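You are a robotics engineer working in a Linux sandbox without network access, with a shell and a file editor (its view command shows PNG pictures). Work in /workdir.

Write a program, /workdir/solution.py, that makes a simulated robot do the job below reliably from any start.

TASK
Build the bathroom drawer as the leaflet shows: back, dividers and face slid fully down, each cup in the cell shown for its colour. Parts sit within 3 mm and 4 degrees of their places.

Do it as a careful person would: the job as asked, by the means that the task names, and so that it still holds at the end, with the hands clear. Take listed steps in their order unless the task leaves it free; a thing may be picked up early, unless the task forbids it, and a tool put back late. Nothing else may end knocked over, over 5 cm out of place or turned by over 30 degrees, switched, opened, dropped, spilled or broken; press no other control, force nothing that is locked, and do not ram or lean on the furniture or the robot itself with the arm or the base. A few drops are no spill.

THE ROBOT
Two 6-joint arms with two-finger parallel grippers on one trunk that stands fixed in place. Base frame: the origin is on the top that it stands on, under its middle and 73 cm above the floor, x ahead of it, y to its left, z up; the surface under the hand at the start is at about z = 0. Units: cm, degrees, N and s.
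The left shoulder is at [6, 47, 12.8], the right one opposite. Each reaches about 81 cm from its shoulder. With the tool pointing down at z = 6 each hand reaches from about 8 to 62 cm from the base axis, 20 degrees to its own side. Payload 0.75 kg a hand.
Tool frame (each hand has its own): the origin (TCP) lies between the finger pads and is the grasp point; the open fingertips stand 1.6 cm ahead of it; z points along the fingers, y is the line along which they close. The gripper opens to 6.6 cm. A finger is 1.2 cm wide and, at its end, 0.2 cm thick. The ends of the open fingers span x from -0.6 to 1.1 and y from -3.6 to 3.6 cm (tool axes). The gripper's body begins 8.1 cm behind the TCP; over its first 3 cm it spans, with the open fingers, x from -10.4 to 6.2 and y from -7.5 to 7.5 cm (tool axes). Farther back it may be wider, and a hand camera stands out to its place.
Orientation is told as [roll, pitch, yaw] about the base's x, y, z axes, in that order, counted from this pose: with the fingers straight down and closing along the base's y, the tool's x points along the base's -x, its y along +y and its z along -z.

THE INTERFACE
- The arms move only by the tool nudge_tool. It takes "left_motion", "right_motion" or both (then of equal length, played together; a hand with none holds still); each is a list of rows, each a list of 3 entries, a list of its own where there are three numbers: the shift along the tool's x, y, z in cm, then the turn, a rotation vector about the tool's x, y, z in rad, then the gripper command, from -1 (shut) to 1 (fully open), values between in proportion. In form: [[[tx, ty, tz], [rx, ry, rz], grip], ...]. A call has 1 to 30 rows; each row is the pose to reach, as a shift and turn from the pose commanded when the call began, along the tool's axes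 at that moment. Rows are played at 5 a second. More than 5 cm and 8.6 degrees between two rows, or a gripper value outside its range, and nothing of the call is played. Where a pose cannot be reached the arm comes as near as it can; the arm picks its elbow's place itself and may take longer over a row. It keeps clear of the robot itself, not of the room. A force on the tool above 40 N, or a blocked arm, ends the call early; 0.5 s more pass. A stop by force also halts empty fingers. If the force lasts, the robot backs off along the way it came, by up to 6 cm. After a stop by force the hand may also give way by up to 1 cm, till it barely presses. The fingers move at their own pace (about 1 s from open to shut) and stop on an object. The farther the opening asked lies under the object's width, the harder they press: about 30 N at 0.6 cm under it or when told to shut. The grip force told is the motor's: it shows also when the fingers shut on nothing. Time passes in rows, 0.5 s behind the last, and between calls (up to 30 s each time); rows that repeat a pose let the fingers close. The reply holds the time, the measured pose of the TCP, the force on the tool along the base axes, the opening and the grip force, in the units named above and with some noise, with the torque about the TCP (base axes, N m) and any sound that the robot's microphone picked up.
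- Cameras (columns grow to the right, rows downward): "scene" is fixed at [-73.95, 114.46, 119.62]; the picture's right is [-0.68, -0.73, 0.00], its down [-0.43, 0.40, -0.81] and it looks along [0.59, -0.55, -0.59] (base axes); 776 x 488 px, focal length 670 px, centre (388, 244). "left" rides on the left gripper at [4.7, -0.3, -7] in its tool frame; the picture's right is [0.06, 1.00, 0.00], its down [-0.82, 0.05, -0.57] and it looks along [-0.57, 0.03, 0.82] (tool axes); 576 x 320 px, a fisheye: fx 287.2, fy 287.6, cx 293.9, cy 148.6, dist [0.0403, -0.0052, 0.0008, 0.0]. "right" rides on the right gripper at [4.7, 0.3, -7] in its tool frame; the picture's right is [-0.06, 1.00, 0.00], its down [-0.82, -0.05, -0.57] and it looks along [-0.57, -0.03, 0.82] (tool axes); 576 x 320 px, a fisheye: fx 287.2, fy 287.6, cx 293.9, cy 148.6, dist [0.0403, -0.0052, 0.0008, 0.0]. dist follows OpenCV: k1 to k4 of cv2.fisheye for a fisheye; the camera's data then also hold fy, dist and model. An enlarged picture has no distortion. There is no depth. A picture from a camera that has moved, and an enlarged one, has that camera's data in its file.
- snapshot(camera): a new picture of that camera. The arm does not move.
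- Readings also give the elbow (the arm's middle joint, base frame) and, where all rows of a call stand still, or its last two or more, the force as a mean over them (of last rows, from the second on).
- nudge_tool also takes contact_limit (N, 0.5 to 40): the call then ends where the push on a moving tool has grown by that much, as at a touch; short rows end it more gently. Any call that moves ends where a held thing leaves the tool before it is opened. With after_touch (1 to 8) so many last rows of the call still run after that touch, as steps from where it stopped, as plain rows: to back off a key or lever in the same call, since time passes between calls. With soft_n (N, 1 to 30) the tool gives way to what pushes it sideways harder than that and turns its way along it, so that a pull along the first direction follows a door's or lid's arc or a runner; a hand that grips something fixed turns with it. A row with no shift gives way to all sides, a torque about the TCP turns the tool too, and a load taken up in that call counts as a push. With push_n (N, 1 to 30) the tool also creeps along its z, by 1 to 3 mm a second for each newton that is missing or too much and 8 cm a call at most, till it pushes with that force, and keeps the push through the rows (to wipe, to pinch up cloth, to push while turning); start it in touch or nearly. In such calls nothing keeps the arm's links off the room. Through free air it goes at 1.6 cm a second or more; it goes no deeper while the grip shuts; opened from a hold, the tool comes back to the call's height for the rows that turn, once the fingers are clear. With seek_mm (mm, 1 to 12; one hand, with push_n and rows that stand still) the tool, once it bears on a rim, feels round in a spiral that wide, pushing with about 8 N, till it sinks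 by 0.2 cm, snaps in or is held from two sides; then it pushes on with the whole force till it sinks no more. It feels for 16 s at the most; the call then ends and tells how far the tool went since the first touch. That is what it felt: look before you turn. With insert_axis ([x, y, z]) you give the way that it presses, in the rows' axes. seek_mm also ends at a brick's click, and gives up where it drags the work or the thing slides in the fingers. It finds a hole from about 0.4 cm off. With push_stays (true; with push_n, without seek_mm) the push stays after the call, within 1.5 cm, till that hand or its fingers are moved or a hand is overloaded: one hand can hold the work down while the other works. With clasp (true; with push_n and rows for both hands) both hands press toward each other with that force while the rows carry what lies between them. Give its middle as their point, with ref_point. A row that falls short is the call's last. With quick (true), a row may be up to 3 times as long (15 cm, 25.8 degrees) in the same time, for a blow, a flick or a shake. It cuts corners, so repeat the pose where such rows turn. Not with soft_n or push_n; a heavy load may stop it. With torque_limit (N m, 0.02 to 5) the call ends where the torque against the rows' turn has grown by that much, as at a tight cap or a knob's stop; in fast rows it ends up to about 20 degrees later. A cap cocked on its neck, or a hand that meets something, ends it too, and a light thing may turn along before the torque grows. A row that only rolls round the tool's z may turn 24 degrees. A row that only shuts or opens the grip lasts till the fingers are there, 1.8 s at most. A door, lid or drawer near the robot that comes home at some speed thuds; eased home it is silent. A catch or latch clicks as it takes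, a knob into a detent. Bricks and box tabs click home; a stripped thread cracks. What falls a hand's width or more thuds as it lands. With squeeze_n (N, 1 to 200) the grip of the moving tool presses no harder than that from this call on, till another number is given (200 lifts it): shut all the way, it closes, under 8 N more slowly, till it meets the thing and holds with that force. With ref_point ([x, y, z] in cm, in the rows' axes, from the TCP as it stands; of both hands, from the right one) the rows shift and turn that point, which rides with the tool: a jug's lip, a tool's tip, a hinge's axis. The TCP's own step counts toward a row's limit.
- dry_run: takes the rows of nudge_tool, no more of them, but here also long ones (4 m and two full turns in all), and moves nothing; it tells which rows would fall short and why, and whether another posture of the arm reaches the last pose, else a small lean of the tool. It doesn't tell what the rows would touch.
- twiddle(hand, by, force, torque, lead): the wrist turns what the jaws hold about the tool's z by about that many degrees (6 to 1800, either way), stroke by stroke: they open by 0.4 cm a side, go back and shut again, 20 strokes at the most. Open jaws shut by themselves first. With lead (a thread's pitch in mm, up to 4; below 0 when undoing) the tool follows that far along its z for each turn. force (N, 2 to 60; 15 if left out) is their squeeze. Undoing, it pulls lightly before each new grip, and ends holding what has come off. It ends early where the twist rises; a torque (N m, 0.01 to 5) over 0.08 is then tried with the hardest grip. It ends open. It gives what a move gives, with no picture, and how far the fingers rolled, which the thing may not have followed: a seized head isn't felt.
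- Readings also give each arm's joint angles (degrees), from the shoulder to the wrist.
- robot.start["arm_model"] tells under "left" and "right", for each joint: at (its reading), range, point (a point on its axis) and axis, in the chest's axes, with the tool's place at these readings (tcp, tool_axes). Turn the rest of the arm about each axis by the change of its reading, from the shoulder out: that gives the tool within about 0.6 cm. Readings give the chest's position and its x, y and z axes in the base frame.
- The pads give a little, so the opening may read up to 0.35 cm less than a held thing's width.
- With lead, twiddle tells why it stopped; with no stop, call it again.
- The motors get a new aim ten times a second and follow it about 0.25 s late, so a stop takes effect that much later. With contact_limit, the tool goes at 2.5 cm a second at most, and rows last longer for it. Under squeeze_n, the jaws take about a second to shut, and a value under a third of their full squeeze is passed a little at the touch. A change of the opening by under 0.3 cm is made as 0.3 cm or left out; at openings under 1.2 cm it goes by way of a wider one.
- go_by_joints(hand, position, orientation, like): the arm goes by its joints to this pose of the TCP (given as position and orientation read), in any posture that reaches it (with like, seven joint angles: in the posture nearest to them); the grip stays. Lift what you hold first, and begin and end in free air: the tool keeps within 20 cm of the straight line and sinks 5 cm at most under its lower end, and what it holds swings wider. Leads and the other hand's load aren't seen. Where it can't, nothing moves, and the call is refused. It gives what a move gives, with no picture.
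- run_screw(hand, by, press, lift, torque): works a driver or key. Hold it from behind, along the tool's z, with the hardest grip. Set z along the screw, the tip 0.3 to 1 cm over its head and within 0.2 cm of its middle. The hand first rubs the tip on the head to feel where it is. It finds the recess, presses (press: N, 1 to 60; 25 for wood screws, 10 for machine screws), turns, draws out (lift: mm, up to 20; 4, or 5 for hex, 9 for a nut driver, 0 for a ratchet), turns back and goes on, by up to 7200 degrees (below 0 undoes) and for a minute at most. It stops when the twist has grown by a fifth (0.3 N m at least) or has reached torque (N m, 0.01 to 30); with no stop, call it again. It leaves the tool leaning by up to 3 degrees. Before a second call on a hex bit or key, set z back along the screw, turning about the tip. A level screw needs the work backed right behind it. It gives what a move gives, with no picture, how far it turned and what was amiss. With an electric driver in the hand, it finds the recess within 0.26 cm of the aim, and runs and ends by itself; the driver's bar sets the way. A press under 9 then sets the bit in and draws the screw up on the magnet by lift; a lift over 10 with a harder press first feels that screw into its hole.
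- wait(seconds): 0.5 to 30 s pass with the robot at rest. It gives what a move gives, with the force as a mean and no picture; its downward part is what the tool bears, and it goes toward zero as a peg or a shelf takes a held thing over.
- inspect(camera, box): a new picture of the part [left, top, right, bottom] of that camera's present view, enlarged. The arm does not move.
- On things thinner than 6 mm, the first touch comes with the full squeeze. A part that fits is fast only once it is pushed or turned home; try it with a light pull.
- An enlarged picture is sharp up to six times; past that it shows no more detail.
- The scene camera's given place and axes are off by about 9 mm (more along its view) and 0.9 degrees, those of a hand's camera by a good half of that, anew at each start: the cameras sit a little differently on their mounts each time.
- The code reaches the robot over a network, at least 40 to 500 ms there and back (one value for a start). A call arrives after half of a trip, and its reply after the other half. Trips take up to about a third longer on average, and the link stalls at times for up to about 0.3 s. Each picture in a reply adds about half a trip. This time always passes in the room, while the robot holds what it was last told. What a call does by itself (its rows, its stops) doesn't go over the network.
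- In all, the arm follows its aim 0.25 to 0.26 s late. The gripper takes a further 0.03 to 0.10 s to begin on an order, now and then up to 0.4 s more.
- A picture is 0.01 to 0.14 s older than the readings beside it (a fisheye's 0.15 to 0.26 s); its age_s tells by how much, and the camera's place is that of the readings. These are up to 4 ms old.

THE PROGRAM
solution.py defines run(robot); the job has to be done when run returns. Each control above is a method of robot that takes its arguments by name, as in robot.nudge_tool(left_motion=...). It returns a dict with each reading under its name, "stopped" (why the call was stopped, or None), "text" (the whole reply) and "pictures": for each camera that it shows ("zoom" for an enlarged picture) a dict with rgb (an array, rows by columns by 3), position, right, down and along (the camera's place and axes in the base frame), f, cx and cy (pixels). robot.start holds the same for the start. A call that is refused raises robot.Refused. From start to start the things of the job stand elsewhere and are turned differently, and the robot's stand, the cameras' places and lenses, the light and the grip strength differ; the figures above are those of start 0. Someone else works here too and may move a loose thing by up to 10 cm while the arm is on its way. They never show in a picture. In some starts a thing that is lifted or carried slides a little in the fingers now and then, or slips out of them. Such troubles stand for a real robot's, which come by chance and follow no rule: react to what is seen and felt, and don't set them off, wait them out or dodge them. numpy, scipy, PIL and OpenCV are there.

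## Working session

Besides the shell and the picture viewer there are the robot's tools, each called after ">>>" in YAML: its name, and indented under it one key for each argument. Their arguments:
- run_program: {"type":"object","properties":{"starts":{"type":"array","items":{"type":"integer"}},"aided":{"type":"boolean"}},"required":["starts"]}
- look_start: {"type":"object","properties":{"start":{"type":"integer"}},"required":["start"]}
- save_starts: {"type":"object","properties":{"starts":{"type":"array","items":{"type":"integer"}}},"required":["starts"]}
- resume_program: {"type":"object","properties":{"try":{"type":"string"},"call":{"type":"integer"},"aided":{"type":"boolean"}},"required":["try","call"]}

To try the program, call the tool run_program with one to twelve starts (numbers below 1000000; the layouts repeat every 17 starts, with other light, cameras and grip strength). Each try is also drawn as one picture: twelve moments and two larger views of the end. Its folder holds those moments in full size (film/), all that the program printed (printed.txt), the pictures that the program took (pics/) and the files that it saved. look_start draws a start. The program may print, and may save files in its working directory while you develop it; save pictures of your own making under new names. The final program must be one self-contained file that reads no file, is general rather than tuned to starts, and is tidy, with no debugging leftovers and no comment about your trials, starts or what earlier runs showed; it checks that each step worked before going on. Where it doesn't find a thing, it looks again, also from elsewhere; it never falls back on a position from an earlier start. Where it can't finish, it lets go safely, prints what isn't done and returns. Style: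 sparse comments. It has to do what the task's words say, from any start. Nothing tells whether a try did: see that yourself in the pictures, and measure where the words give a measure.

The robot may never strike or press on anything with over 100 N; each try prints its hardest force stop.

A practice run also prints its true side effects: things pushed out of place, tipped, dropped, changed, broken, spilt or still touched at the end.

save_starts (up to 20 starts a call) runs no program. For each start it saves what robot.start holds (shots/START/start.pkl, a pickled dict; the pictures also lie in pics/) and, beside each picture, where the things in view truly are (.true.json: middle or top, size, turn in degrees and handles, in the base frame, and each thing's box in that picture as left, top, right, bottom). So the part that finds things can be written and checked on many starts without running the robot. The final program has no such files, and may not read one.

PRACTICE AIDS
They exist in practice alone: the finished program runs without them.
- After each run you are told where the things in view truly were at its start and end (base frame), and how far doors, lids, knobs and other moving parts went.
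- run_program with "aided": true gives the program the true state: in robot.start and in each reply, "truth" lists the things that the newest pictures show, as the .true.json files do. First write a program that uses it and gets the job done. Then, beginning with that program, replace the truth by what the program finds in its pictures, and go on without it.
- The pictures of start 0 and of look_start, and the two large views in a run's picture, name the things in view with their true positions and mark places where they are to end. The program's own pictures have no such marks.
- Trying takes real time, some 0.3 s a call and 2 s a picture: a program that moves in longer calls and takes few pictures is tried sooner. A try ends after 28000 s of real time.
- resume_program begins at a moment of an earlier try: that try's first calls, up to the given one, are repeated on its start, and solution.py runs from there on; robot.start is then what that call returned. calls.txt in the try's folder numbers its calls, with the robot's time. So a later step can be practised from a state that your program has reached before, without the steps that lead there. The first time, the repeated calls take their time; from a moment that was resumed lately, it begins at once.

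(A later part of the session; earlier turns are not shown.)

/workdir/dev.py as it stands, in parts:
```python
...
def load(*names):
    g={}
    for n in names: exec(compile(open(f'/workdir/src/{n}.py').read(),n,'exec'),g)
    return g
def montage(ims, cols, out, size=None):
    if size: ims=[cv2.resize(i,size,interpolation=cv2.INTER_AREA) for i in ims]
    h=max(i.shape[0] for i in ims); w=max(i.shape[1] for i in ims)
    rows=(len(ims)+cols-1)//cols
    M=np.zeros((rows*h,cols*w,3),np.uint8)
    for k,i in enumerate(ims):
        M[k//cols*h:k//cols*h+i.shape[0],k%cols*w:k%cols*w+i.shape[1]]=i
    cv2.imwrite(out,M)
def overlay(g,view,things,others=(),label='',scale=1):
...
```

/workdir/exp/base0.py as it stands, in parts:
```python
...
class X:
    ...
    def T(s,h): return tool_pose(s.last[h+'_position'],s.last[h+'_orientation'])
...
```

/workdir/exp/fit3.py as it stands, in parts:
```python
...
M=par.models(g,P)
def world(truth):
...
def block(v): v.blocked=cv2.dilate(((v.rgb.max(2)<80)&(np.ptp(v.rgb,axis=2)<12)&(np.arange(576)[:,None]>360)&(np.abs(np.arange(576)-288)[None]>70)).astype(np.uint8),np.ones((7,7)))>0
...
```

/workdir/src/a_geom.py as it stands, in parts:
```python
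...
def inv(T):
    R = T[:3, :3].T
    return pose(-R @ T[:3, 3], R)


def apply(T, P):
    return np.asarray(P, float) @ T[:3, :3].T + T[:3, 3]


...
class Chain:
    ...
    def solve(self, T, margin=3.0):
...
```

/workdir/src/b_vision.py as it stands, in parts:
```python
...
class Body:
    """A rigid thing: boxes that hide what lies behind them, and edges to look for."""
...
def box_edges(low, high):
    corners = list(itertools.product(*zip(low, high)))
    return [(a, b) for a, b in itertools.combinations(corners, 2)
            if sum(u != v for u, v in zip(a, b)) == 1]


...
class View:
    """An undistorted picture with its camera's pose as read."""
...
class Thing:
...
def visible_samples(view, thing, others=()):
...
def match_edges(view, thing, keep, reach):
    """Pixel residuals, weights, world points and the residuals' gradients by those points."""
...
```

```bash
cd /workdir && cat exp/fit3.py && cat exp/fit4.py && cat exp/fit5.py && cat exp/fit2.py && python -c "
import pickle
print(pickle.load(open('exp/fit2.pkl','rb')))" | head -c 2500
```

```text
import sys; sys.path[:0]=['/workdir','/workdir/exp']
from dev import *
import par
g=load('a_geom','b_vision'); globals().update({k:v for k,v in g.items() if not k.startswith('__')})
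P=dict(par.PAR); P.update(kx=8.5,kw=0.8,kd=0.6,kh=4.5,hx=4.7,hw=.4,FT=1.6,hd=2.5,hz=5.3,fsh=5.5,fs=.54,sd=2.3,ssd=2.3,gw=.33,gb=.48)
M=par.models(g,P)
def world(truth):
    w=[]
    for o in truth:
        n=o['name']; c=np.array(o['centre']); R=rz(o['yaw'])
        if n=='drawer shell': w.insert(0,Thing(M['shell'],pose([c[0],c[1],1.2],R)@pose([0,-10.05,0])))
        elif n=='drawer back': w.append(Thing(M['back'],pose([c[0],c[1]-.026,1.2],R)))
        elif n=='long divider': w.append(Thing(M['long'],pose([c[0],c[1]-.026,1.2],R)))
        elif n=='short divider': w.append(Thing(M['short'],pose([c[0],c[1]+.03,1.2],R)))
        elif 'face' in n: w.append(Thing(M['face'],pose([c[0],c[1]+2.0,1.2],R)))
        elif 'board' in n: w.append(Thing(M['board'],pose([c[0],c[1],0],rz(90)@R)))
    return w
def block(v): v.blocked=cv2.dilate(((v.rgb.max(2)<80)&(np.ptp(v.rgb,axis=2)<12)&(np.arange(576)[:,None]>360)&(np.abs(np.arange(576)-288)[None]>70)).astype(np.uint8),np.ones((7,7)))>0
if __name__=='__main__':
  out=[]
  for st in map(int,sys.argv[1:]):
    log=pickle.load(open(f'runs/006_start{st}/log.pkl','rb'))
    w=world(json.load(open(f'shots/{st%17}/pics/000_scene.true.json'))['things'])
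    vs=[]
    for e in log:
        if e['name']!='cal': continue
        v=View(e['pic']); block(v); h=e['cam']; T=tool_pose(e['last'][h+'_position'],e['last'][h+'_orientation'])
        s=search([(v,t) for t in w],Free(v,T[:3,3],0.5,2.7),w,blur=8,count=8000); v._maps={}
        vs.append((v,e,T,s))
    good=[x for x in vs if x[3]>0.5]
    for it in range(2):
        fr=[Free(w[0],w[0].T[:3,3],[.3,.3,1e-3],[1e-3,1e-3,1])]+[Free(x[0],x[0].T[:3,3],1,2) for x in good]
        refine([(x[0],t) for x in good for t in w],fr,w,(4,2.5))
    print(st,'shell moved',fr[0].moved,np.round(sorted(x[3] for x in vs),2))
    for v,e,T,s in good:
        h=e['cam']; out.append(dict(st=st,h=h,T=T,C=v.T,Cr=v.read,cmd=e['cmd'][h],s=s,q=np.array(e['last'][h+'_joint angles'])[[0,1,3,4,5,6]],F=e['last'][h+'_mean force']))
  pickle.dump(out,open(f'exp/fit3_{sys.argv[1]}.pkl','wb'))
import sys; sys.path[:0]=['/workdir','/workdir/exp']
from dev import *
g=load('a_geom'); globals().update({k:v for k,v in g.items() if not k.startswith('__')})
np.set_printoptions(precision=2)
D=pickle.load(open('exp/fit3_2.pkl','rb'))+pickle.load(open('exp/fit3_7.pkl','rb'))
st=pickle.load(open('shots/5/start.pkl','rb')); CH={h:Chain(st['arm_model'][h],st['chest position']) for h in('left','right')}
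def jac(ch,q):
    T=ch.fk(q); J=np.zeros((6,6))
    for j in range(6):
        d=np.zeros(6); d[j]=0.01; T2=ch.fk(q+d)
        J[:3,j]=(T2[:3,3]-T[:3,3])/0.01; J[3:,j]=deg(rotvec(T2[:3,:3]@T[:3,:3].T))/0.01
    return J
for d in D:
    ch=CH[d['h']]; d['qr']=ch.ik(d['T'],d['q'],0); d['qc']=ch.ik(d['cmd'],d['q'],0)
    Tt=d['C']@inv(d['Cr'])@d['T']; d['Tt']=Tt
    d['e']=np.r_[Tt[:3,3]-d['T'][:3,3],deg(rotvec(Tt[:3,:3]@d['T'][:3,:3].T))]
    d['J']=jac(ch,d['qr']); d['ej']=np.linalg.solve(d['J'],d['e'])
def torque(ch,q):
    el,wr,T=ch.links(q); J=np.zeros(6)
    def U(q):
        el,wr,T=ch.links(q); return 0.9*el[2]+0.6*wr[2]+1.0*(wr+T[:3,2]*9)[2]
    for j in range(6):
        e=np.zeros(6); e[j]=.01; J[j]=-(U(q+e)-U(q))/rad(.01)
    return J/50
def feats(d,model):
    ch=CH[d['h']]; J=d['J']; T=d['T']; R=T[:3,:3]; cols=[]; q=d['qr']
    if 'mount' in model:
        cols+=[np.r_[R[:,k],0,0,0] for k in range(3)]+[np.r_[0,0,0,R[:,k]] for k in range(3)]
    if 'base' in model:
        cols+=[np.r_[np.eye(3)[k],0,0,0] for k in range(3)]+[np.r_[rad(np.cross(np.eye(3)[k],T[:3,3]-ch.shoulder)),np.eye(3)[k]] for k in range(2)]
    if 'off' in model: cols+=[J[:,j] for j in range(5)]
    if 'flex' in model:
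        t=torque(ch,q); cols+=[J[:,j]*t[j]*(1,1,1,5,5)[j] for j in range(1,5)]
    if 'sign' in model:
        t=torque(ch,q); cols+=[J[:,j]*np.tanh(t[j]*40) for j in range(3,5)]
    if 'len' in model:
        el,wr,_=ch.links(q); cols+=[np.r_[unit(el-ch.shoulder),0,0,0],np.r_[unit(wr-el),0,0,0]]
    if 'gain' in model: cols+=[J[:,j]*rad(q[j]-(0,0,90,0,80,0)[j]) for j in range(6)]
    if 'lag' in model: cols+=[J[:,j]*(d['qc']-q)[j] for j in range(6)]
    if 'rj' in model: cols+=[np.r_[0,0,0,J[3:,j]] for j in range(5)]
    return np.array(cols).T
W=np.array([1/.1]*3+[1/.3]*3)
if __name__=='__main__':
  for model in (('mount','off'),('mount','off','base'),('mount','off','base','flex'),('mount','off','base','len'),('mount','off','base','flex','len'),('mount','off','base','flex','len','sign'),('mount','off','base','flex','len','gain'),('mount','off','base','flex','len','lag'),('mount','off','base','flex','len','rj')):
    res=[]
    for s in (2,19,8,14,7):
      for h in CH:
        S=[d for d in D if d['st']==s and d['h']==h]
        A=np.vstack([feats(d,model)*W[:,None] for d in S]); b=np.concatenate([d['e']*W for d in S])
        x=np.linalg.solve(A.T@A+np.eye(A.shape[1])*.01,A.T@b); r=(b-A@x).reshape(-1,6)/W; res.append(r)
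        if model==('mount','off','base','flex','len'): print(s,h,x)
    print(model,A.shape,np.vstack(res).std(0))
  for d in [d for d in D if d['st']==8 and d['h']=='left'][:22]: print(d['qr'].round(),d['e'],d['ej'])
import sys; sys.path[:0]=['/workdir','/workdir/exp']
from fit4 import *
def tq(ch,q):
    out=[]
    for j in range(6):
        e=np.zeros(6); e[j]=.01
        a,b=ch.links(q+e),ch.links(q)
        out.append([-(a[0][2]-b[0][2])/rad(.01),-(a[1][2]-b[1][2])/rad(.01),-(a[2][2,2]-b[2][2,2])/rad(.01)*10,-(a[2][2,0]-b[2][2,0])/rad(.01)*10])
    return np.array(out)/30
for s in (2,19,8,14,7):
  for h in CH:
    S=[d for d in D if d['st']==s and d['h']==h]; ch=CH[h]
    line=f'{s} {h} '
    for j in range(6):
        A=[];b=[]
        for p,d in zip(S,S[1:]):
            mv=d['qr'][j]-p['qr'][j]
            if abs(mv)<3: continue
            t=tq(ch,d['qr'])[j]; tt=(0.9*t[0]+0.6*t[1]+1.0*t[1]+0.9*t[2])
            A.append([tt,-np.sign(mv)]); b.append(d['qr'][j]-d['qc'][j])
        A=np.array(A);b=np.array(b); x=np.linalg.solve(A.T@A+1e-3*np.eye(2),A.T@b)
        line+=' | %.2f %.2f (%.2f)'%(x[0],x[1],(b-A@x).std())
    print(line)
for j in range(6):
    A=[];b=[]
    for p,d in zip(D,D[1:]):
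        mv=d['qr'][j]-p['qr'][j]
        if abs(mv)<3 or p['h']!=d['h']: continue
        t=tq(CH[d['h']],d['qr'])[j]; tt=(0.9*t[0]+1.6*t[1]+0.9*t[2])
        A.append(list(t)+[1,-np.sign(mv),-np.sign(mv)*abs(tt)]); b.append(d['qr'][j]-d['qc'][j])
    A=np.array(A);b=np.array(b); x=np.linalg.solve(A.T@A+1e-3*np.eye(A.shape[1]),A.T@b); print(j,x,(b-A@x).std())
import sys; sys.path[:0]=['/workdir','/workdir/exp']
from fit1 import *
import par
P=dict(PAR); P.update(kx=8.5,kw=0.8,kd=0.5,kh=4.5,hx=4.6,FT=1.6,hd=2.5,hz=5.2,fsh=5.5)
out=pickle.load(open('exp/fit1.pkl','rb')); logs={}
views=[]
for run,k,T,s in out:
    if run not in logs: logs[run]=pickle.load(open(f'runs/{run}/log.pkl','rb'))
    if run=='004_start45' : continue
    v=View(logs[run][k]['pic']); v.T=T; v.name=(run,k,logs[run][k]['name'])
    v.blocked=cv2.dilate(((v.rgb.max(2)<75)&(np.ptp(v.rgb,axis=2)<11)&(np.arange(576)[:,None]>330)&(np.abs(np.arange(576)-288)[None]>120)).astype(np.uint8),np.ones((7,7)))>0
    views.append(v)
keys=[k for k in P if k not in ('wo','fc','ch','sc','W','FW','H')]
off=np.zeros((9,3))
def build(P):
    w=world(models(g,P))
    for t,o in zip(w,off): t.T=t.T@pose([o[0],o[1],0],rz(o[2]))
    return w
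for it,reach in enumerate((14,10,7,5,4,3,2.5,2.5)):
    w=build(P); nk=len(keys); n=nk+27+6*len(views)
    # parameter derivatives of edge end points
    dE=[]
    for k in keys:
        Q=dict(P); Q[k]+=1e-3; w2=world(models(g,Q)); dE.append([(b.body.edges-a.body.edges)/1e-3 for a,b in zip(w,w2)])
    Js=[];rs=[];ws=[]
    for vi,v in enumerate(views):
        for ti,t in enumerate(w):
            keep=visible_samples(v,t,w)
            if len(keep)<3: continue
            r,wt,Pw,G=match_edges(v,t,keep,reach)
            e=t.body.edges[t.body.index[keep]]; u=(np.linalg.norm(t.body.points[keep]-e[:,0],axis=1)/np.linalg.norm(e[:,1]-e[:,0],axis=1))[:,None]
            Gl=G@t.T[:3,:3]; J=np.zeros((len(keep),n))
            for j in range(nk):
                d=dE[j][ti][t.body.index[keep]]; J[:,j]=(Gl*(d[:,0]*(1-u)+d[:,1]*u)).sum(1)
            J[:,nk+3*ti:nk+3*ti+2]=Gl[:,:2]; J[:,nk+3*ti+2]=np.cross(t.body.points[keep],Gl)[:,2]*np.pi/180
            c=nk+27+6*vi; J[:,c:c+3]=-G; J[:,c+3:c+6]=-np.cross(Pw-v.T[:3,3],G)
            Js.append(J);rs.append(r);ws.append(wt)
    J=np.vstack(Js);r=np.concatenate(rs);wt=np.concatenate(ws); st=np.zeros(n)
    pr=np.r_[np.full(nk,1/0.3**2),np.tile([1/0.05**2,1/0.05**2,1/0.1**2],9),np.tile([1,1,1,100,100,100],len(views))]
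    for sc in (0.6,0.4,0.3,0.25):
        k=wt/(1+((r-J@st)/(sc*reach))**2)**2; H=J.T@(J*k[:,None])+np.diag(pr); st=np.linalg.solve(H,J.T@(k*r)-pr*np.r_[np.zeros(nk),off.ravel(),np.zeros(6*len(views))])
    for j,k in enumerate(keys): P[k]+=st[j]
    off+=st[nk:nk+27].reshape(9,3)
    for vi,v in enumerate(views):
        c=nk+27+6*vi; v.T=pose(v.T[:3,3]+st[c:c+3],rot(st[c+3:c+6])@v.T[:3,:3])
sd=np.sqrt(np.diag(np.linalg.inv(H)))
print(' '.join(f'{k}={P[k]:.3f}({sd[j]:.3f})' for j,k in enumerate(keys))); print(off, np.median(np.abs(r[wt>0])))
w=build(P)
pickle.dump((P,off,[(v.name,v.T) for v in views]),open('exp/fit2.pkl','wb'))
def rect(v,T,u,vv,origin,w_,h_,ppc):
    U,V=np.meshgrid(np.arange(int(w_*ppc))/ppc,np.arange(int(h_*ppc))/ppc)
    Pp=np.array(origin)+U[...,None]*np.array(u)+V[...,None]*np.array(vv)
    uv=v.project(apply(T,Pp.reshape(-1,3))).reshape(U.shape+(2,)).astype(np.float32)
    return cv2.remap(v.rgb[...,::-1],uv,None,cv2.INTER_CUBIC)
sel=[v for v in views if v.name[0]=='004_start11' and v.name[1] in (9,11,20,22)]+[v for v in views if v.name[0]=='004_start28' and v.name[1] in (15,20)]
montage([overlay(g,v,w,w,str(v.name)) for v in sel],3,'view/m.png')
({'W': 13.0, 'D': np.float64(20.68690384866432), 'H': 7.0, 'wi': np.float64(11.79727845370762), 'wo': 12.48, 'wl': np.float64(12.309931886693507), 'fw': np.float64(1.1904273335305855), 'fl': np.float64(0.608953644679251), 'g1': np.float64(6.9561041222479805), 'g2': np.float64(13.004041839272809), 'g3': np.float64(19.208557435900286), 'gw': np.float64(0.3165035234112856), 'gb': np.float64(0.4720148973312368), 'ch': 0.2, 'kx': np.float64(8.495780704246117), 'kw': np.float64(0.809051908868945), 'kd': np.float64(0.6131734848138062), 'kh': np.float64(4.5), 'LL': np.float64(12.233297596379483), 'LH': np.float64(4.487438046835314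), 'LT': np.float64(0.3019481442968581), 'lp': np.float64(6.052576164545316), 'sw': np.float64(0.33967114254679), 'sd': np.float64(2.30578559914736), 'sc': 0.2, 'SL': np.float64(8.698666508486664), 'sp': np.float64(3.028013533850547), 'ssd': np.float64(2.305362108370353), 'BH': np.float64(6.419566375335176), 'BT': np.float64(0.4682684517619945), 'FW': 14.0, 'FH': np.float64(9.5122879874534), 'FT': np.float64(1.630995484449231), 'fc': 0.0, 'hx': np.float64(4.676392777233563), 'hw': np.float64(0.3999110109705946), 'hz': np.float64(5.3192885849627345), 'hd': np.float64(2.49617535990229), 'fs': np.float64(0.5389709746518263), 'fsh': np.float64(5.503223597501227)}, array([[-0.01356572, -0.02125911,  0.00591748],
       [ 0.00645325, -0.02647417, -0.01947035],
       [ 0.01114525, -0.02642903, -0.03712939],
       [ 0.01042994, -0.02746982, -0.02037981],
       [ 0.00175905,  0.0232003 ,  0.00918128],
       [ 0.00195632,  0.02771272, -0.01460818],
       [-0.00033208,  0.03230423,  0.00055611],
       [ 0.0040626 ,  0.0377181 ,  0.00085971],
       [-0.0141609 , -0.05407187,  0.02034449]]), [(('003_start11', 2, 'side'), array([[ 9.99644800e-01,  2.47950823e-02,  9.77131926e-03,
         3.42277911e+01],
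       [ 2.06481707e-02, -4.88744594e-01, -8.72182535e-01,
         1.23846795e+01],
       [-1.68501583e-02,  8.72074496e-01, -4.89082965e-01,
         2.42281252e+01],
       [ 0.00000000e+00,  0.00000000e+00,  0.00000000e+00,
         1.00000000e+00]])), (('003_start11', 4, 'shorttop'), array([[-2.60500647e-02,  9.41001269e-01,  3.37398882e-01,
         3.31211636e+01],
       [ 9.95290257e-01, -7.11140568e-03,  9.66784989e-02,
         2.65467656e+01],
       [ 9.33739705e-02,  3.38328301e-01, -9.36384143e-01,
         3.61822222e+01],
       [ 0.00000000e+00,  0.00000000e+00,  0.00000000e+00,
         1.00000000e+00]])), (('003_start11', 5Exception ignored on flushing sys.stdout:
BrokenPipeError: [Errno 32] Broken pipe
```

View /workdir/start0/pics/000_scene.png

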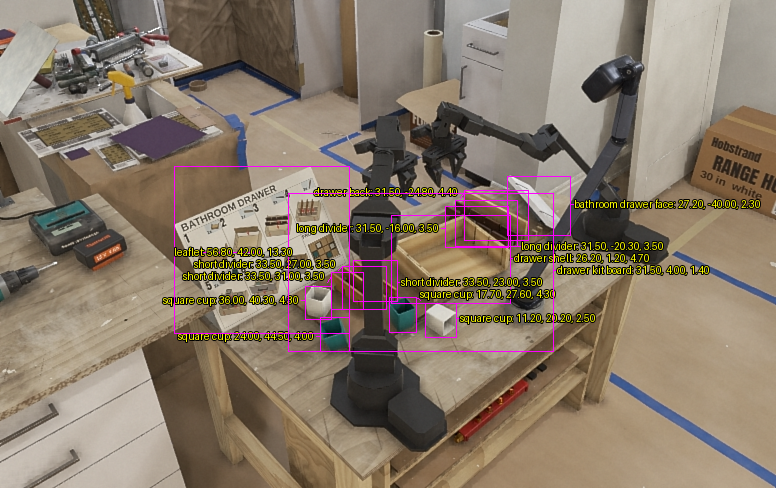

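```bash
cd /workdir && python - <<'E'
import json
for s in range(17):
    t=json.load(open(f'shots/{s}/pics/000_scene.true.json'))['things']
    if s==0:
        for o in t: print(o)
    line=f'{s}: '
    for o in t:
        n=o['name']; c=o['centre']
        if n in('long divider','short divider','drawer back'): continue
        line+=f"{n.split()[-1]}({c[0]:.0f},{c[1]:.0f},{c[2]:.1f} y{o['yaw']:.0f}" + (f" t{o['tilt']:.0f}" if o.get('tilt') else '') +") "
    print(line)
E
```

```text
{'name': 'drawer shell', 'centre': [26.2, 1.2, 4.7], 'size': [26.0, 21.3, 7.0], 'yaw': 80.0, 'tilt': 0, 'foot_top_z': [1.2, 8.2], 'box': [391, 215, 510, 303]}
{'name': 'drawer back', 'centre': [31.5, -24.8, 4.4], 'size': [24.5, 0.9, 6.4], 'yaw': 0.0, 'tilt': 0, 'foot_top_z': [1.2, 7.6], 'box': [464, 190, 528, 240]}
{'name': 'long divider', 'centre': [31.5, -16.0, 3.5], 'size': [24.5, 0.6, 4.5], 'yaw': 0.0, 'tilt': 0, 'foot_top_z': [1.2, 5.7], 'box': [445, 206, 508, 247]}
{'name': 'long divider', 'centre': [31.5, -20.3, 3.5], 'size': [24.5, 0.6, 4.5], 'yaw': 0.0, 'tilt': 0, 'foot_top_z': [1.2, 5.7], 'box': [455, 200, 517, 246]}
{'name': 'short divider', 'centre': [33.5, 23.0, 3.5], 'size': [17.4, 0.6, 4.5], 'yaw': 0.0, 'tilt': 0, 'foot_top_z': [1.2, 5.7], 'box': [353, 260, 397, 301]}
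{'name': 'short divider', 'centre': [33.5, 27.0, 3.5], 'size': [17.4, 0.6, 4.5], 'yaw': 0.0, 'tilt': 0, 'foot_top_z': [1.2, 5.7], 'box': [342, 266, 386, 309]}
{'name': 'short divider', 'centre': [33.5, 31.0, 3.5], 'size': [17.4, 0.6, 4.5], 'yaw': 0.0, 'tilt': 0, 'foot_top_z': [1.2, 5.7], 'box': [331, 272, 363, 309]}
{'name': 'square cup', 'centre': [24.0, 44.5, 4.0], 'size': [5.2, 5.2, 6.2], 'yaw': 149.0, 'tilt': 18, 'foot_top_z': [-0.1, 8.0], 'box': [320, 317, 349, 351]}
{'name': 'square cup', 'centre': [11.2, 20.2, 2.5], 'size': [5.2, 5.2, 6.2], 'yaw': -177.0, 'tilt': 88, 'foot_top_z': [-0.2, 5.3], 'box': [425, 303, 456, 337]}
{'name': 'square cup', 'centre': [36.0, 40.3, 4.3], 'size': [5.2, 5.2, 6.2], 'yaw': -154.0, 'tilt': 0, 'foot_top_z': [1.2, 7.4], 'box': [305, 286, 331, 319]}
{'name': 'square cup', 'centre': [17.7, 27.6, 4.3], 'size': [5.2, 5.2, 6.2], 'yaw': -13.0, 'tilt': 0, 'foot_top_z': [1.2, 7.4], 'box': [389, 297, 416, 332]}
{'name': 'bathroom drawer face', 'centre': [27.2, -40.0, 2.3], 'size': [28.0, 4.1, 9.5], 'yaw': -26.0, 'tilt': 124, 'foot_top_z': [-2.1, 6.6], 'box': [507, 176, 570, 235]}
{'name': 'drawer kit board', 'centre': [31.5, 4.0, 1.4], 'size': [78.0, 30.0, 2.8], 'yaw': -90.0, 'tilt': 0, 'foot_top_z': [0.0, 2.8], 'box': [288, 193, 553, 351]}
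{'name': 'leaflet', 'centre': [56.8, 42.0, 13.3], 'size': [42.0, 19.3, 26.5], 'yaw': -90.0, 'tilt': 0, 'foot_top_z': [0.0, 26.5], 'box': [174, 166, 349, 333]}
0: shell(26,1,4.7 y80) cup(24,44,4.0 y149 t18) cup(11,20,2.5 y-177 t88) cup(36,40,4.3 y-154) cup(18,28,4.3 y-13) face(27,-40,2.3 y-26 t124) board(32,4,1.4 y-90) leaflet(57,42,13.3 y-90) 
1: shell(30,4,4.7 y-11) cup(20,43,4.3 y88) cup(35,38,4.3 y-90) cup(43,38,4.3 y-90) cup(17,24,4.3 y39) face(32,-41,2.0 y-10 t75) leaflet(57,42,13.3 y-90) board(32,4,1.4 y-90) 
2: shell(31,4,4.7 y-18) cup(18,32,4.3 y79) cup(36,36,4.3 y14) cup(19,24,4.3 y51) cup(23,41,4.3 y-94) face(32,-31,6.0 y0) board(32,4,1.4 y-90) leaflet(57,42,13.3 y-90) 
3: shell(26,-3,4.7 y164) cup(17,17,4.3 y-6) cup(18,39,2.5 y-18 t88) cup(43,28,4.3 y-90) cup(28,28,4.3 y-90) face(34,-44,6.0 y0) leaflet(57,32,13.3 y-90) board(32,-6,1.4 y-90) 
4: shell(30,-5,4.7 y21) cup(20,17,4.3 y8) cup(35,28,4.3 y-90) cup(43,28,4.3 y-90) cup(20,38,2.5 y-73 t88) face(32,-41,6.0 y0) leaflet(57,32,13.3 y-90) board(32,-6,1.4 y-90) 
5: shell(36,8,4.7 y-4) cup(14,31,3.7 y-81 t19) cup(15,23,3.9 y-20 t17) cup(43,38,4.3 y-90) cup(34,38,4.3 y-157) face(32,-31,6.0 y0) leaflet(57,42,13.3 y-90) board(32,4,1.4 y-90) 
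6: shell(36,-9,4.7 y-95) cup(18,7,4.3 y14) cup(12,17,2.5 y14 t88) cup(43,28,4.3 y-90) cup(20,30,4.3 y12) face(32,-41,6.0 y0) board(32,-6,1.4 y-90) leaflet(57,32,13.3 y-90) 
7: shell(24,4,4.7 y22) cup(18,30,4.3 y30) cup(20,38,4.3 y-38) cup(43,38,4.3 y-90) cup(36,40,4.3 y73) face(32,-31,6.0 y0) board(32,4,1.4 y-90) leaflet(57,42,13.3 y-90) 
8: shell(32,-10,4.7 y8) cup(20,30,4.3 y-90) cup(30,29,4.3 y-66) cup(17,12,4.3 y147) cup(20,22,4.3 y124) face(32,-41,6.0 y0) board(32,-6,1.4 y-90) leaflet(57,32,13.3 y-90) 
9: shell(23,3,4.7 y118) cup(18,38,4.3 y-138) cup(17,28,4.3 y-129) cup(35,41,4.3 y-64) cup(28,38,4.3 y-90) face(27,-34,6.0 y2) leaflet(57,42,13.3 y-90) 
10: shell(38,2,4.7 y-81) cup(14,12,3.8 y-13 t22) cup(34,38,4.3 y-62) cup(43,48,2.5 y174 t88) cup(24,41,4.3 y-49) face(32,-31,6.0 y0) board(32,4,1.4 y-90) leaflet(57,42,13.3 y-90) 
11: shell(34,4,4.7 y-90) cup(14,11,3.8 y-77 t24) cup(35,38,4.3 y-90) cup(43,38,4.3 y-90) cup(26,48,2.5 y-75 t88) face(32,-31,6.0 y0) board(32,4,1.4 y-90) leaflet(57,42,13.3 y-90) 
12: shell(25,-7,4.7 y-86) cup(18,39,2.5 y73 t88) cup(18,19,4.3 y-114) cup(35,26,4.3 y-17) cup(28,29,4.3 y-90) face(31,-41,6.0 y0) board(31,-6,1.4 y-90) leaflet(57,32,13.3 y-90) 
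13: shell(31,2,4.7 y-18) cup(23,41,4.3 y56) cup(35,43,4.3 y-79) cup(43,38,4.3 y-91) cup(16,22,4.3 y165) face(26,-41,2.3 y-40 t124) board(31,4,1.4 y-91) leaflet(57,42,13.3 y-90) 
14: shell(34,7,4.7 y94) cup(14,27,3.7 y-97 t20) cup(19,42,4.3 y-15) cup(43,38,4.3 y-90) cup(26,41,4.3 y-91) face(32,-31,6.0 y0) board(32,4,1.4 y-90) leaflet(57,42,13.3 y-90) 
15: shell(19,-2,4.7 y98) cup(22,37,4.3 y70) cup(30,38,4.3 y45) cup(41,35,4.3 y-90) cup(18,20,4.3 y-146) face(30,-35,6.0 y0) board(30,0,1.4 y-90) leaflet(57,37,13.3 y-90) 
16: shell(25,-7,4.7 y158) cup(20,31,4.3 y145) cup(30,29,4.3 y-128) cup(40,27,4.3 y-118) cup(17,16,4.3 y-73) face(32,-43,6.0 y172) board(32,-6,1.4 y-90) leaflet(57,32,13.3 y-90) 
```

```bash
cd /workdir && cat mont.py; python - <<'E'
import pickle
for r in ('004_start11','004_start28','003_start11'):
    log=pickle.load(open(f'runs/{r}/log.pkl','rb'))
    print(r,[(i,e['name']) for i,e in enumerate(log)])
E
```

```text
import sys, pickle, cv2, numpy as np
def montage(ims, cols, out, size=None):
    if size: ims=[cv2.resize(i,size,interpolation=cv2.INTER_AREA) for i in ims]
    h=max(i.shape[0] for i in ims); w=max(i.shape[1] for i in ims)
    rows=(len(ims)+cols-1)//cols
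    M=np.zeros((rows*h,cols*w,3),np.uint8)
    for k,i in enumerate(ims):
        M[k//cols*h:k//cols*h+i.shape[0],k%cols*w:k%cols*w+i.shape[1]]=i
    cv2.imwrite(out,M)
if __name__=='__main__':
    log=pickle.load(open(sys.argv[1],'rb'))
    sel=[int(a) for a in sys.argv[3:]] or range(len(log))
    ims=[]
    for k in sel:
        e=log[k]; im=np.ascontiguousarray(e['pic']['rgb'][...,::-1])
        cv2.putText(im,f"{k} {e['name']}",(4,16),0,0.55,(0,255,0),1)
        ims.append(im)
    montage(ims,int(sys.argv[2]),'view/m.png')
004_start11 [(0, 'top'), (1, 'walltop'), (2, 'walltop'), (3, 'groovetop'), (4, 'groovetop'), (5, 'wallin'), (6, 'wallin'), (7, 'wallin2'), (8, 'wallin2'), (9, 'front'), (10, 'front'), (11, 'keytop'), (12, 'keytop'), (13, 'short'), (14, 'short'), (15, 'cuptop'), (16, 'cupside'), (17, 'cuplie'), (18, 'racktop'), (19, 'racktop'), (20, 'faceback'), (21, 'faceback'), (22, 'face'), (23, 'facetop'), (24, 'front'), (25, 'front'), (26, 'walltop'), (27, 'walltop')]
004_start28 [(0, 'walltop'), (1, 'walltop'), (2, 'groovetop'), (3, 'groovetop'), (4, 'wallin'), (5, 'wallin'), (6, 'wallin2'), (7, 'wallin2'), (8, 'front'), (9, 'front'), (10, 'short'), (11, 'short'), (12, 'cuptop'), (13, 'cupside'), (14, 'cuplie'), (15, 'racktop'), (16, 'racktop'), (17, 'faceback'), (18, 'faceback'), (19, 'face'), (20, 'facetop'), (21, 'front'), (22, 'front'), (23, 'walltop'), (24, 'walltop')]
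003_start11 [(0, 'leaflet'), (1, 'above'), (2, 'side'), (3, 'keytop'), (4, 'shorttop'), (5, 'shortside'), (6, 'rackside'), (7, 'front'), (8, 'face')]
```

```bash
cd /workdir && python mont.py runs/004_start11/log.pkl 3 0 9 13 15 17 18 && cp view/m.png view/m1.png && python mont.py runs/003_start11/log.pkl 3 0 4 6
```

```text
(no output)
```

View /workdir/view/m1.png

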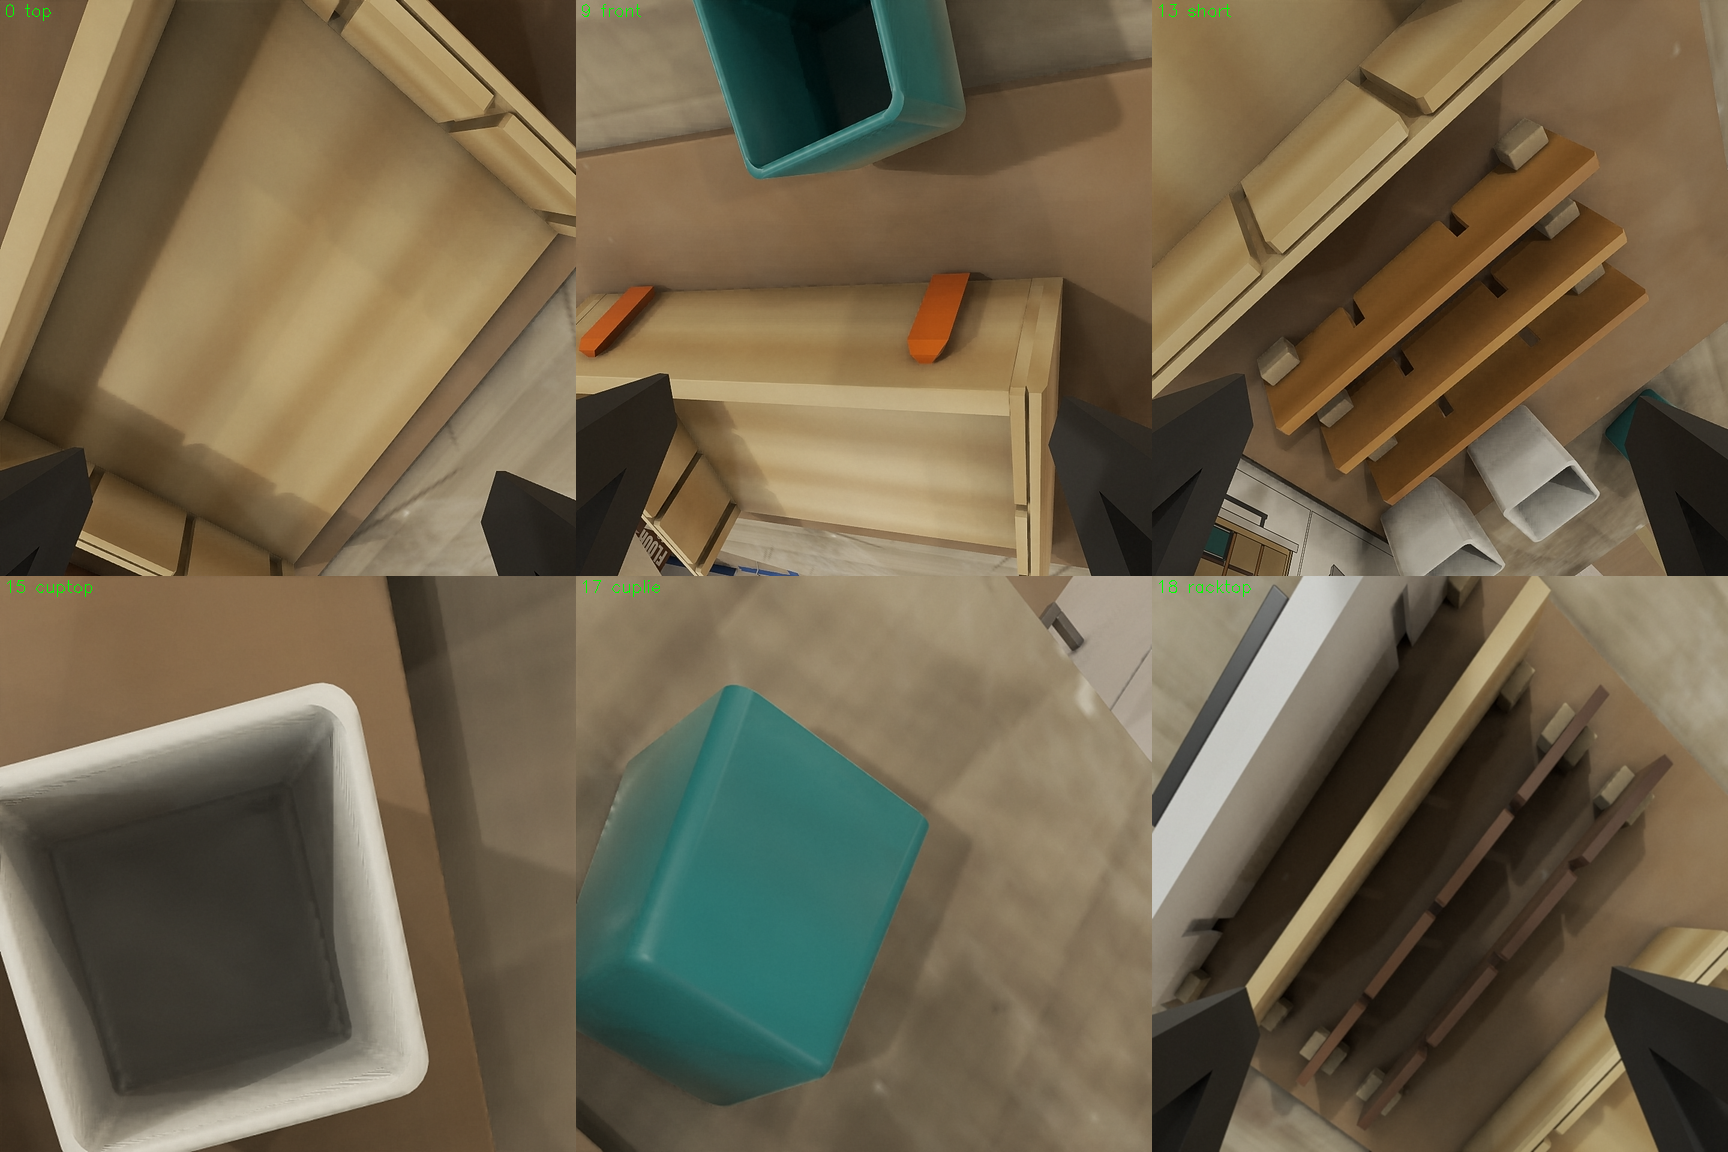

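View /workdir/view/m.png

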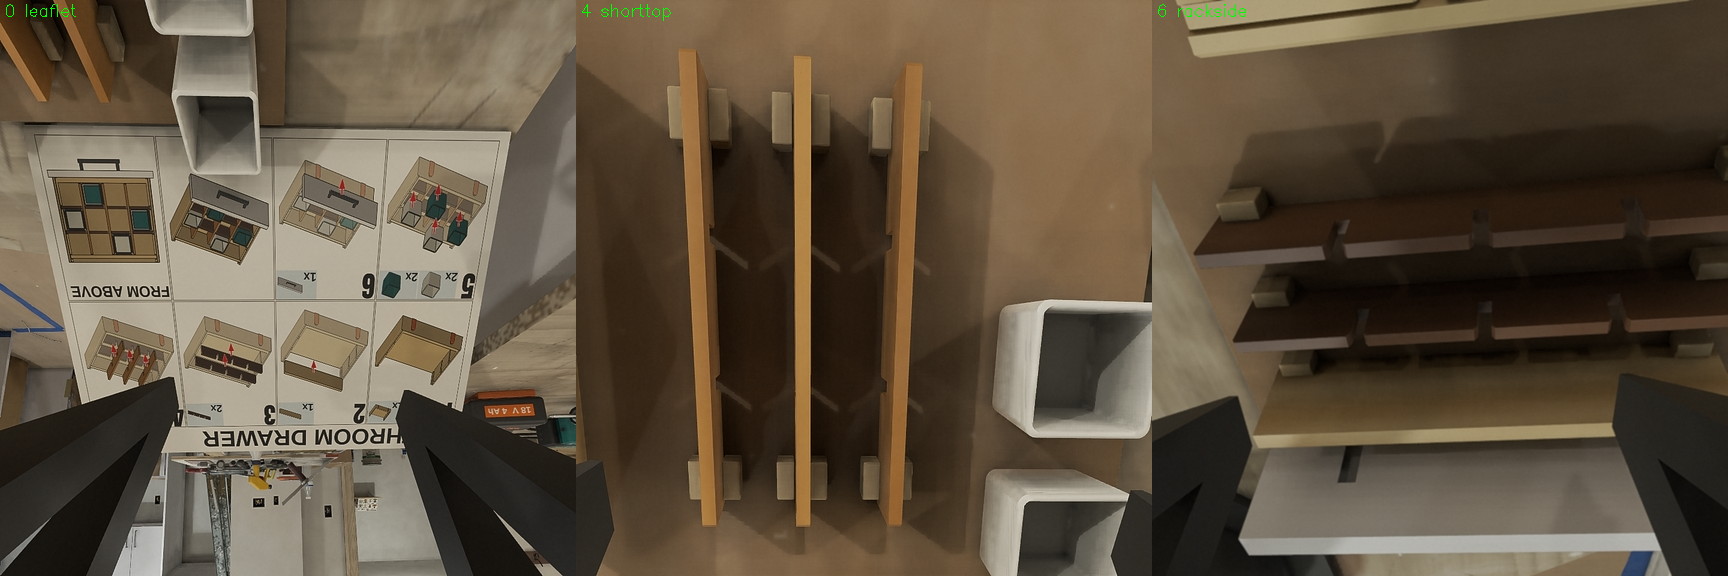

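```bash
cd /workdir && cat > exp/pfit.py <<'E'
import sys; sys.path[:0]=['/workdir','/workdir/exp']
from dev import *
g=load('a_geom','b_vision'); globals().update({k:v for k,v in g.items() if not k.startswith('__')})
def pfit(P,keys,build,reaches=(8,6,4,3,2.5,2.5),sig=0.3):
    """build(P) -> list of (view, thing, others); fits parameters by world edge end points"""
    for reach in reaches:
        W=build(P); D=[]
        for k in keys:
            Q=dict(P); Q[k]+=1e-3; W2=build(Q)
            D.append([(apply(b[1].T,b[1].body.edges)-apply(a[1].T,a[1].body.edges))/1e-3 for a,b in zip(W,W2)])
        Js=[];rs=[];ws=[]
        for i,(v,t,o) in enumerate(W):
            keep=visible_samples(v,t,o)
            if len(keep)<3: continue
            r,wt,Pw,G=match_edges(v,t,keep,reach); ix=t.body.index[keep]
            e=t.body.edges[ix]; u=(np.linalg.norm(t.body.points[keep]-e[:,0],axis=1)/np.linalg.norm(e[:,1]-e[:,0],axis=1))[:,None]
            Js.append(np.column_stack([(G*(d[i][ix][:,0]*(1-u)+d[i][ix][:,1]*u)).sum(1) for d in D])); rs.append(r); ws.append(wt)
        J=np.vstack(Js);r=np.concatenate(rs);wt=np.concatenate(ws); st=np.zeros(len(keys))
        for sc in (0.6,0.4,0.3,0.25):
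            k=wt/(1+((r-J@st)/(sc*reach))**2)**2; H=J.T@(J*k[:,None])+np.eye(len(keys))/sig**2; st=np.linalg.solve(H,J.T@(k*r))
        for j,k in enumerate(keys): P[k]+=st[j]
    sd=np.sqrt(np.diag(np.linalg.inv(H)))
    print(' '.join(f'{k}={P[k]:.3f}({sd[j]:.3f})' for j,k in enumerate(keys)),'med',np.median(np.abs(r[wt>0])),'n',(wt>0).sum())
    return P
def calviews(st):
    import fit3
    D=[d for d in pickle.load(open('exp/fit3_2.pkl','rb'))+pickle.load(open('exp/fit3_7.pkl','rb')) if d['st']==st]
    out=[]
    for e in pickle.load(open(f'runs/006_start{st}/log.pkl','rb')):
        if e['name']!='cal': continue
        v=View(e['pic'])
        for d in D:
            if np.abs(d['Cr']-v.read).max()<1e-6:
                v.T=d['C']; fit3.block(v); v.hand=e['cam']; out.append(v)
    return out
E
cat > exp/fit6.py <<'E'
from pfit import *
import fit3
V={st:calviews(st) for st in (2,8)}
Wd={st:fit3.world(json.load(open(f'shots/{st}/pics/000_scene.true.json'))['things']) for st in V}
P=dict(sx=7.2,sl=.9,si=.36,so=1.15,sh=1.6,lx=10.75,ll=.9,li=.36,lo=1.15,lh=1.6,bx=10.75,bl=.9,bi=.5,bo=1.3,bh=1.6,fx=12.5,fl=.9,fi=.85,fo=1.65,fh=1.6)
def rack(x,l,i,o,h,y0=0):
    B=[((sx*x-l,y0+min(sy*i,sy*o),0),(sx*x+l,y0+max(sy*i,sy*o),h)) for sx in(-1,1) for sy in(-1,1)]
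    return Body(B,[e for b in B for e in box_edges(*b)])
def build(P):
    out=[]
    R={k:rack(*[P[k[0]+c] for c in 'xlioh'],y0=-.8*(k=='face')) for k in('short','long','back','face')}
    for st in V:
        ts=[Thing(R[k],t.T) for t in Wd[st] for k in R if t.body is fit3.M[k]]
        out+=[(v,t,Wd[st]+ts) for v in V[st] for t in ts]
    return out
P=pfit(P,list(P),build)
W=build(P); ims=[]
for v in (V[2][0],V[2][25],V[2][30]):
    ts=[t for vv,t,o in W if vv is v]; ims.append(overlay(g,v,ts,Wd[2]+ts))
montage(ims,3,'view/m.png')
E
cd /workdir && time python exp/fit6.py
```

```text
sx=7.314(0.002) sl=0.899(0.002) si=0.407(0.002) so=1.163(0.002) sh=1.569(0.004) lx=10.853(0.003) ll=0.892(0.002) li=0.416(0.003) lo=1.154(0.002) lh=1.603(0.006) bx=10.866(0.005) bl=0.894(0.005) bi=0.409(0.300) bo=1.285(0.005) bh=1.571(0.013) fx=12.620(0.006) fl=0.876(0.006) fi=0.814(0.009) fo=1.662(0.006) fh=1.582(0.018) med 0.37129012 n 17899
real	0m8.525s
user	0m8.743s
sys	0m0.516s
```

View /workdir/view/m.png

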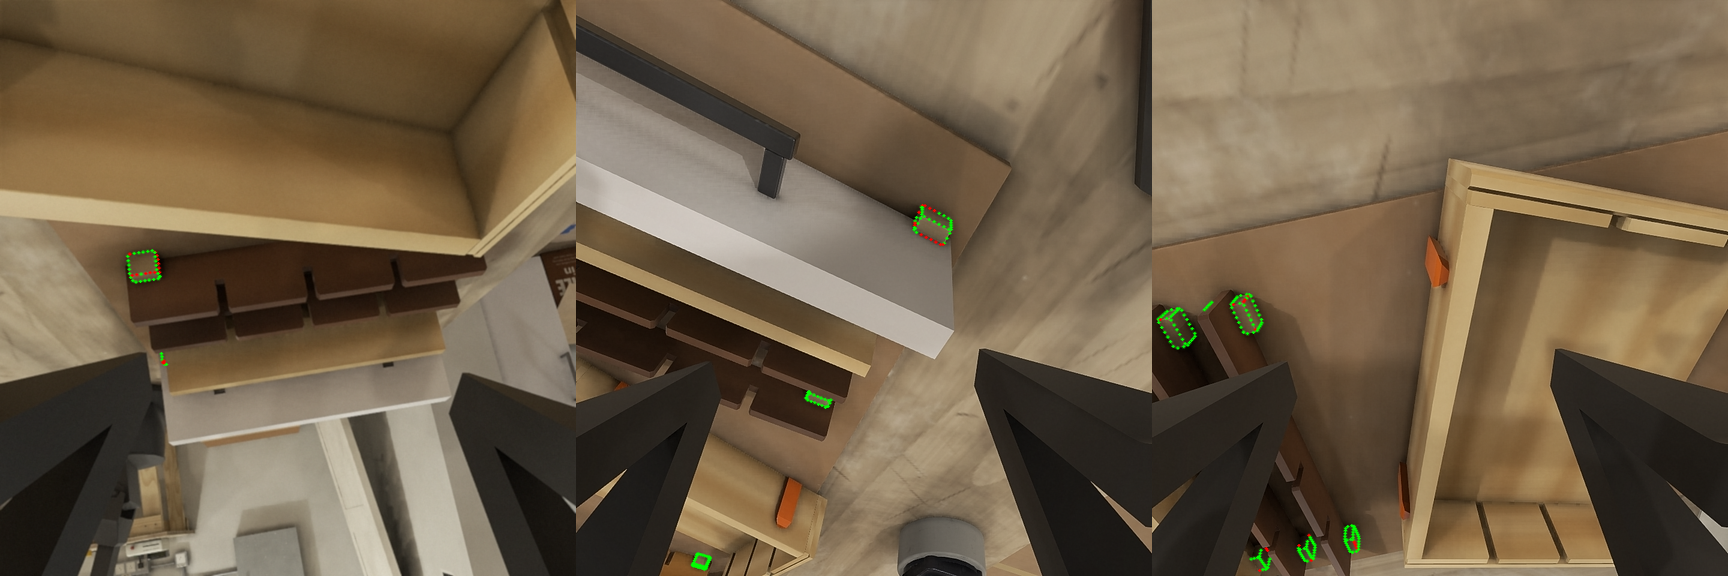

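```bash
cd /workdir && python mont.py runs/006_start2/log.pkl 3 0 1 2 25 26 27
```

```text
(no output)
```

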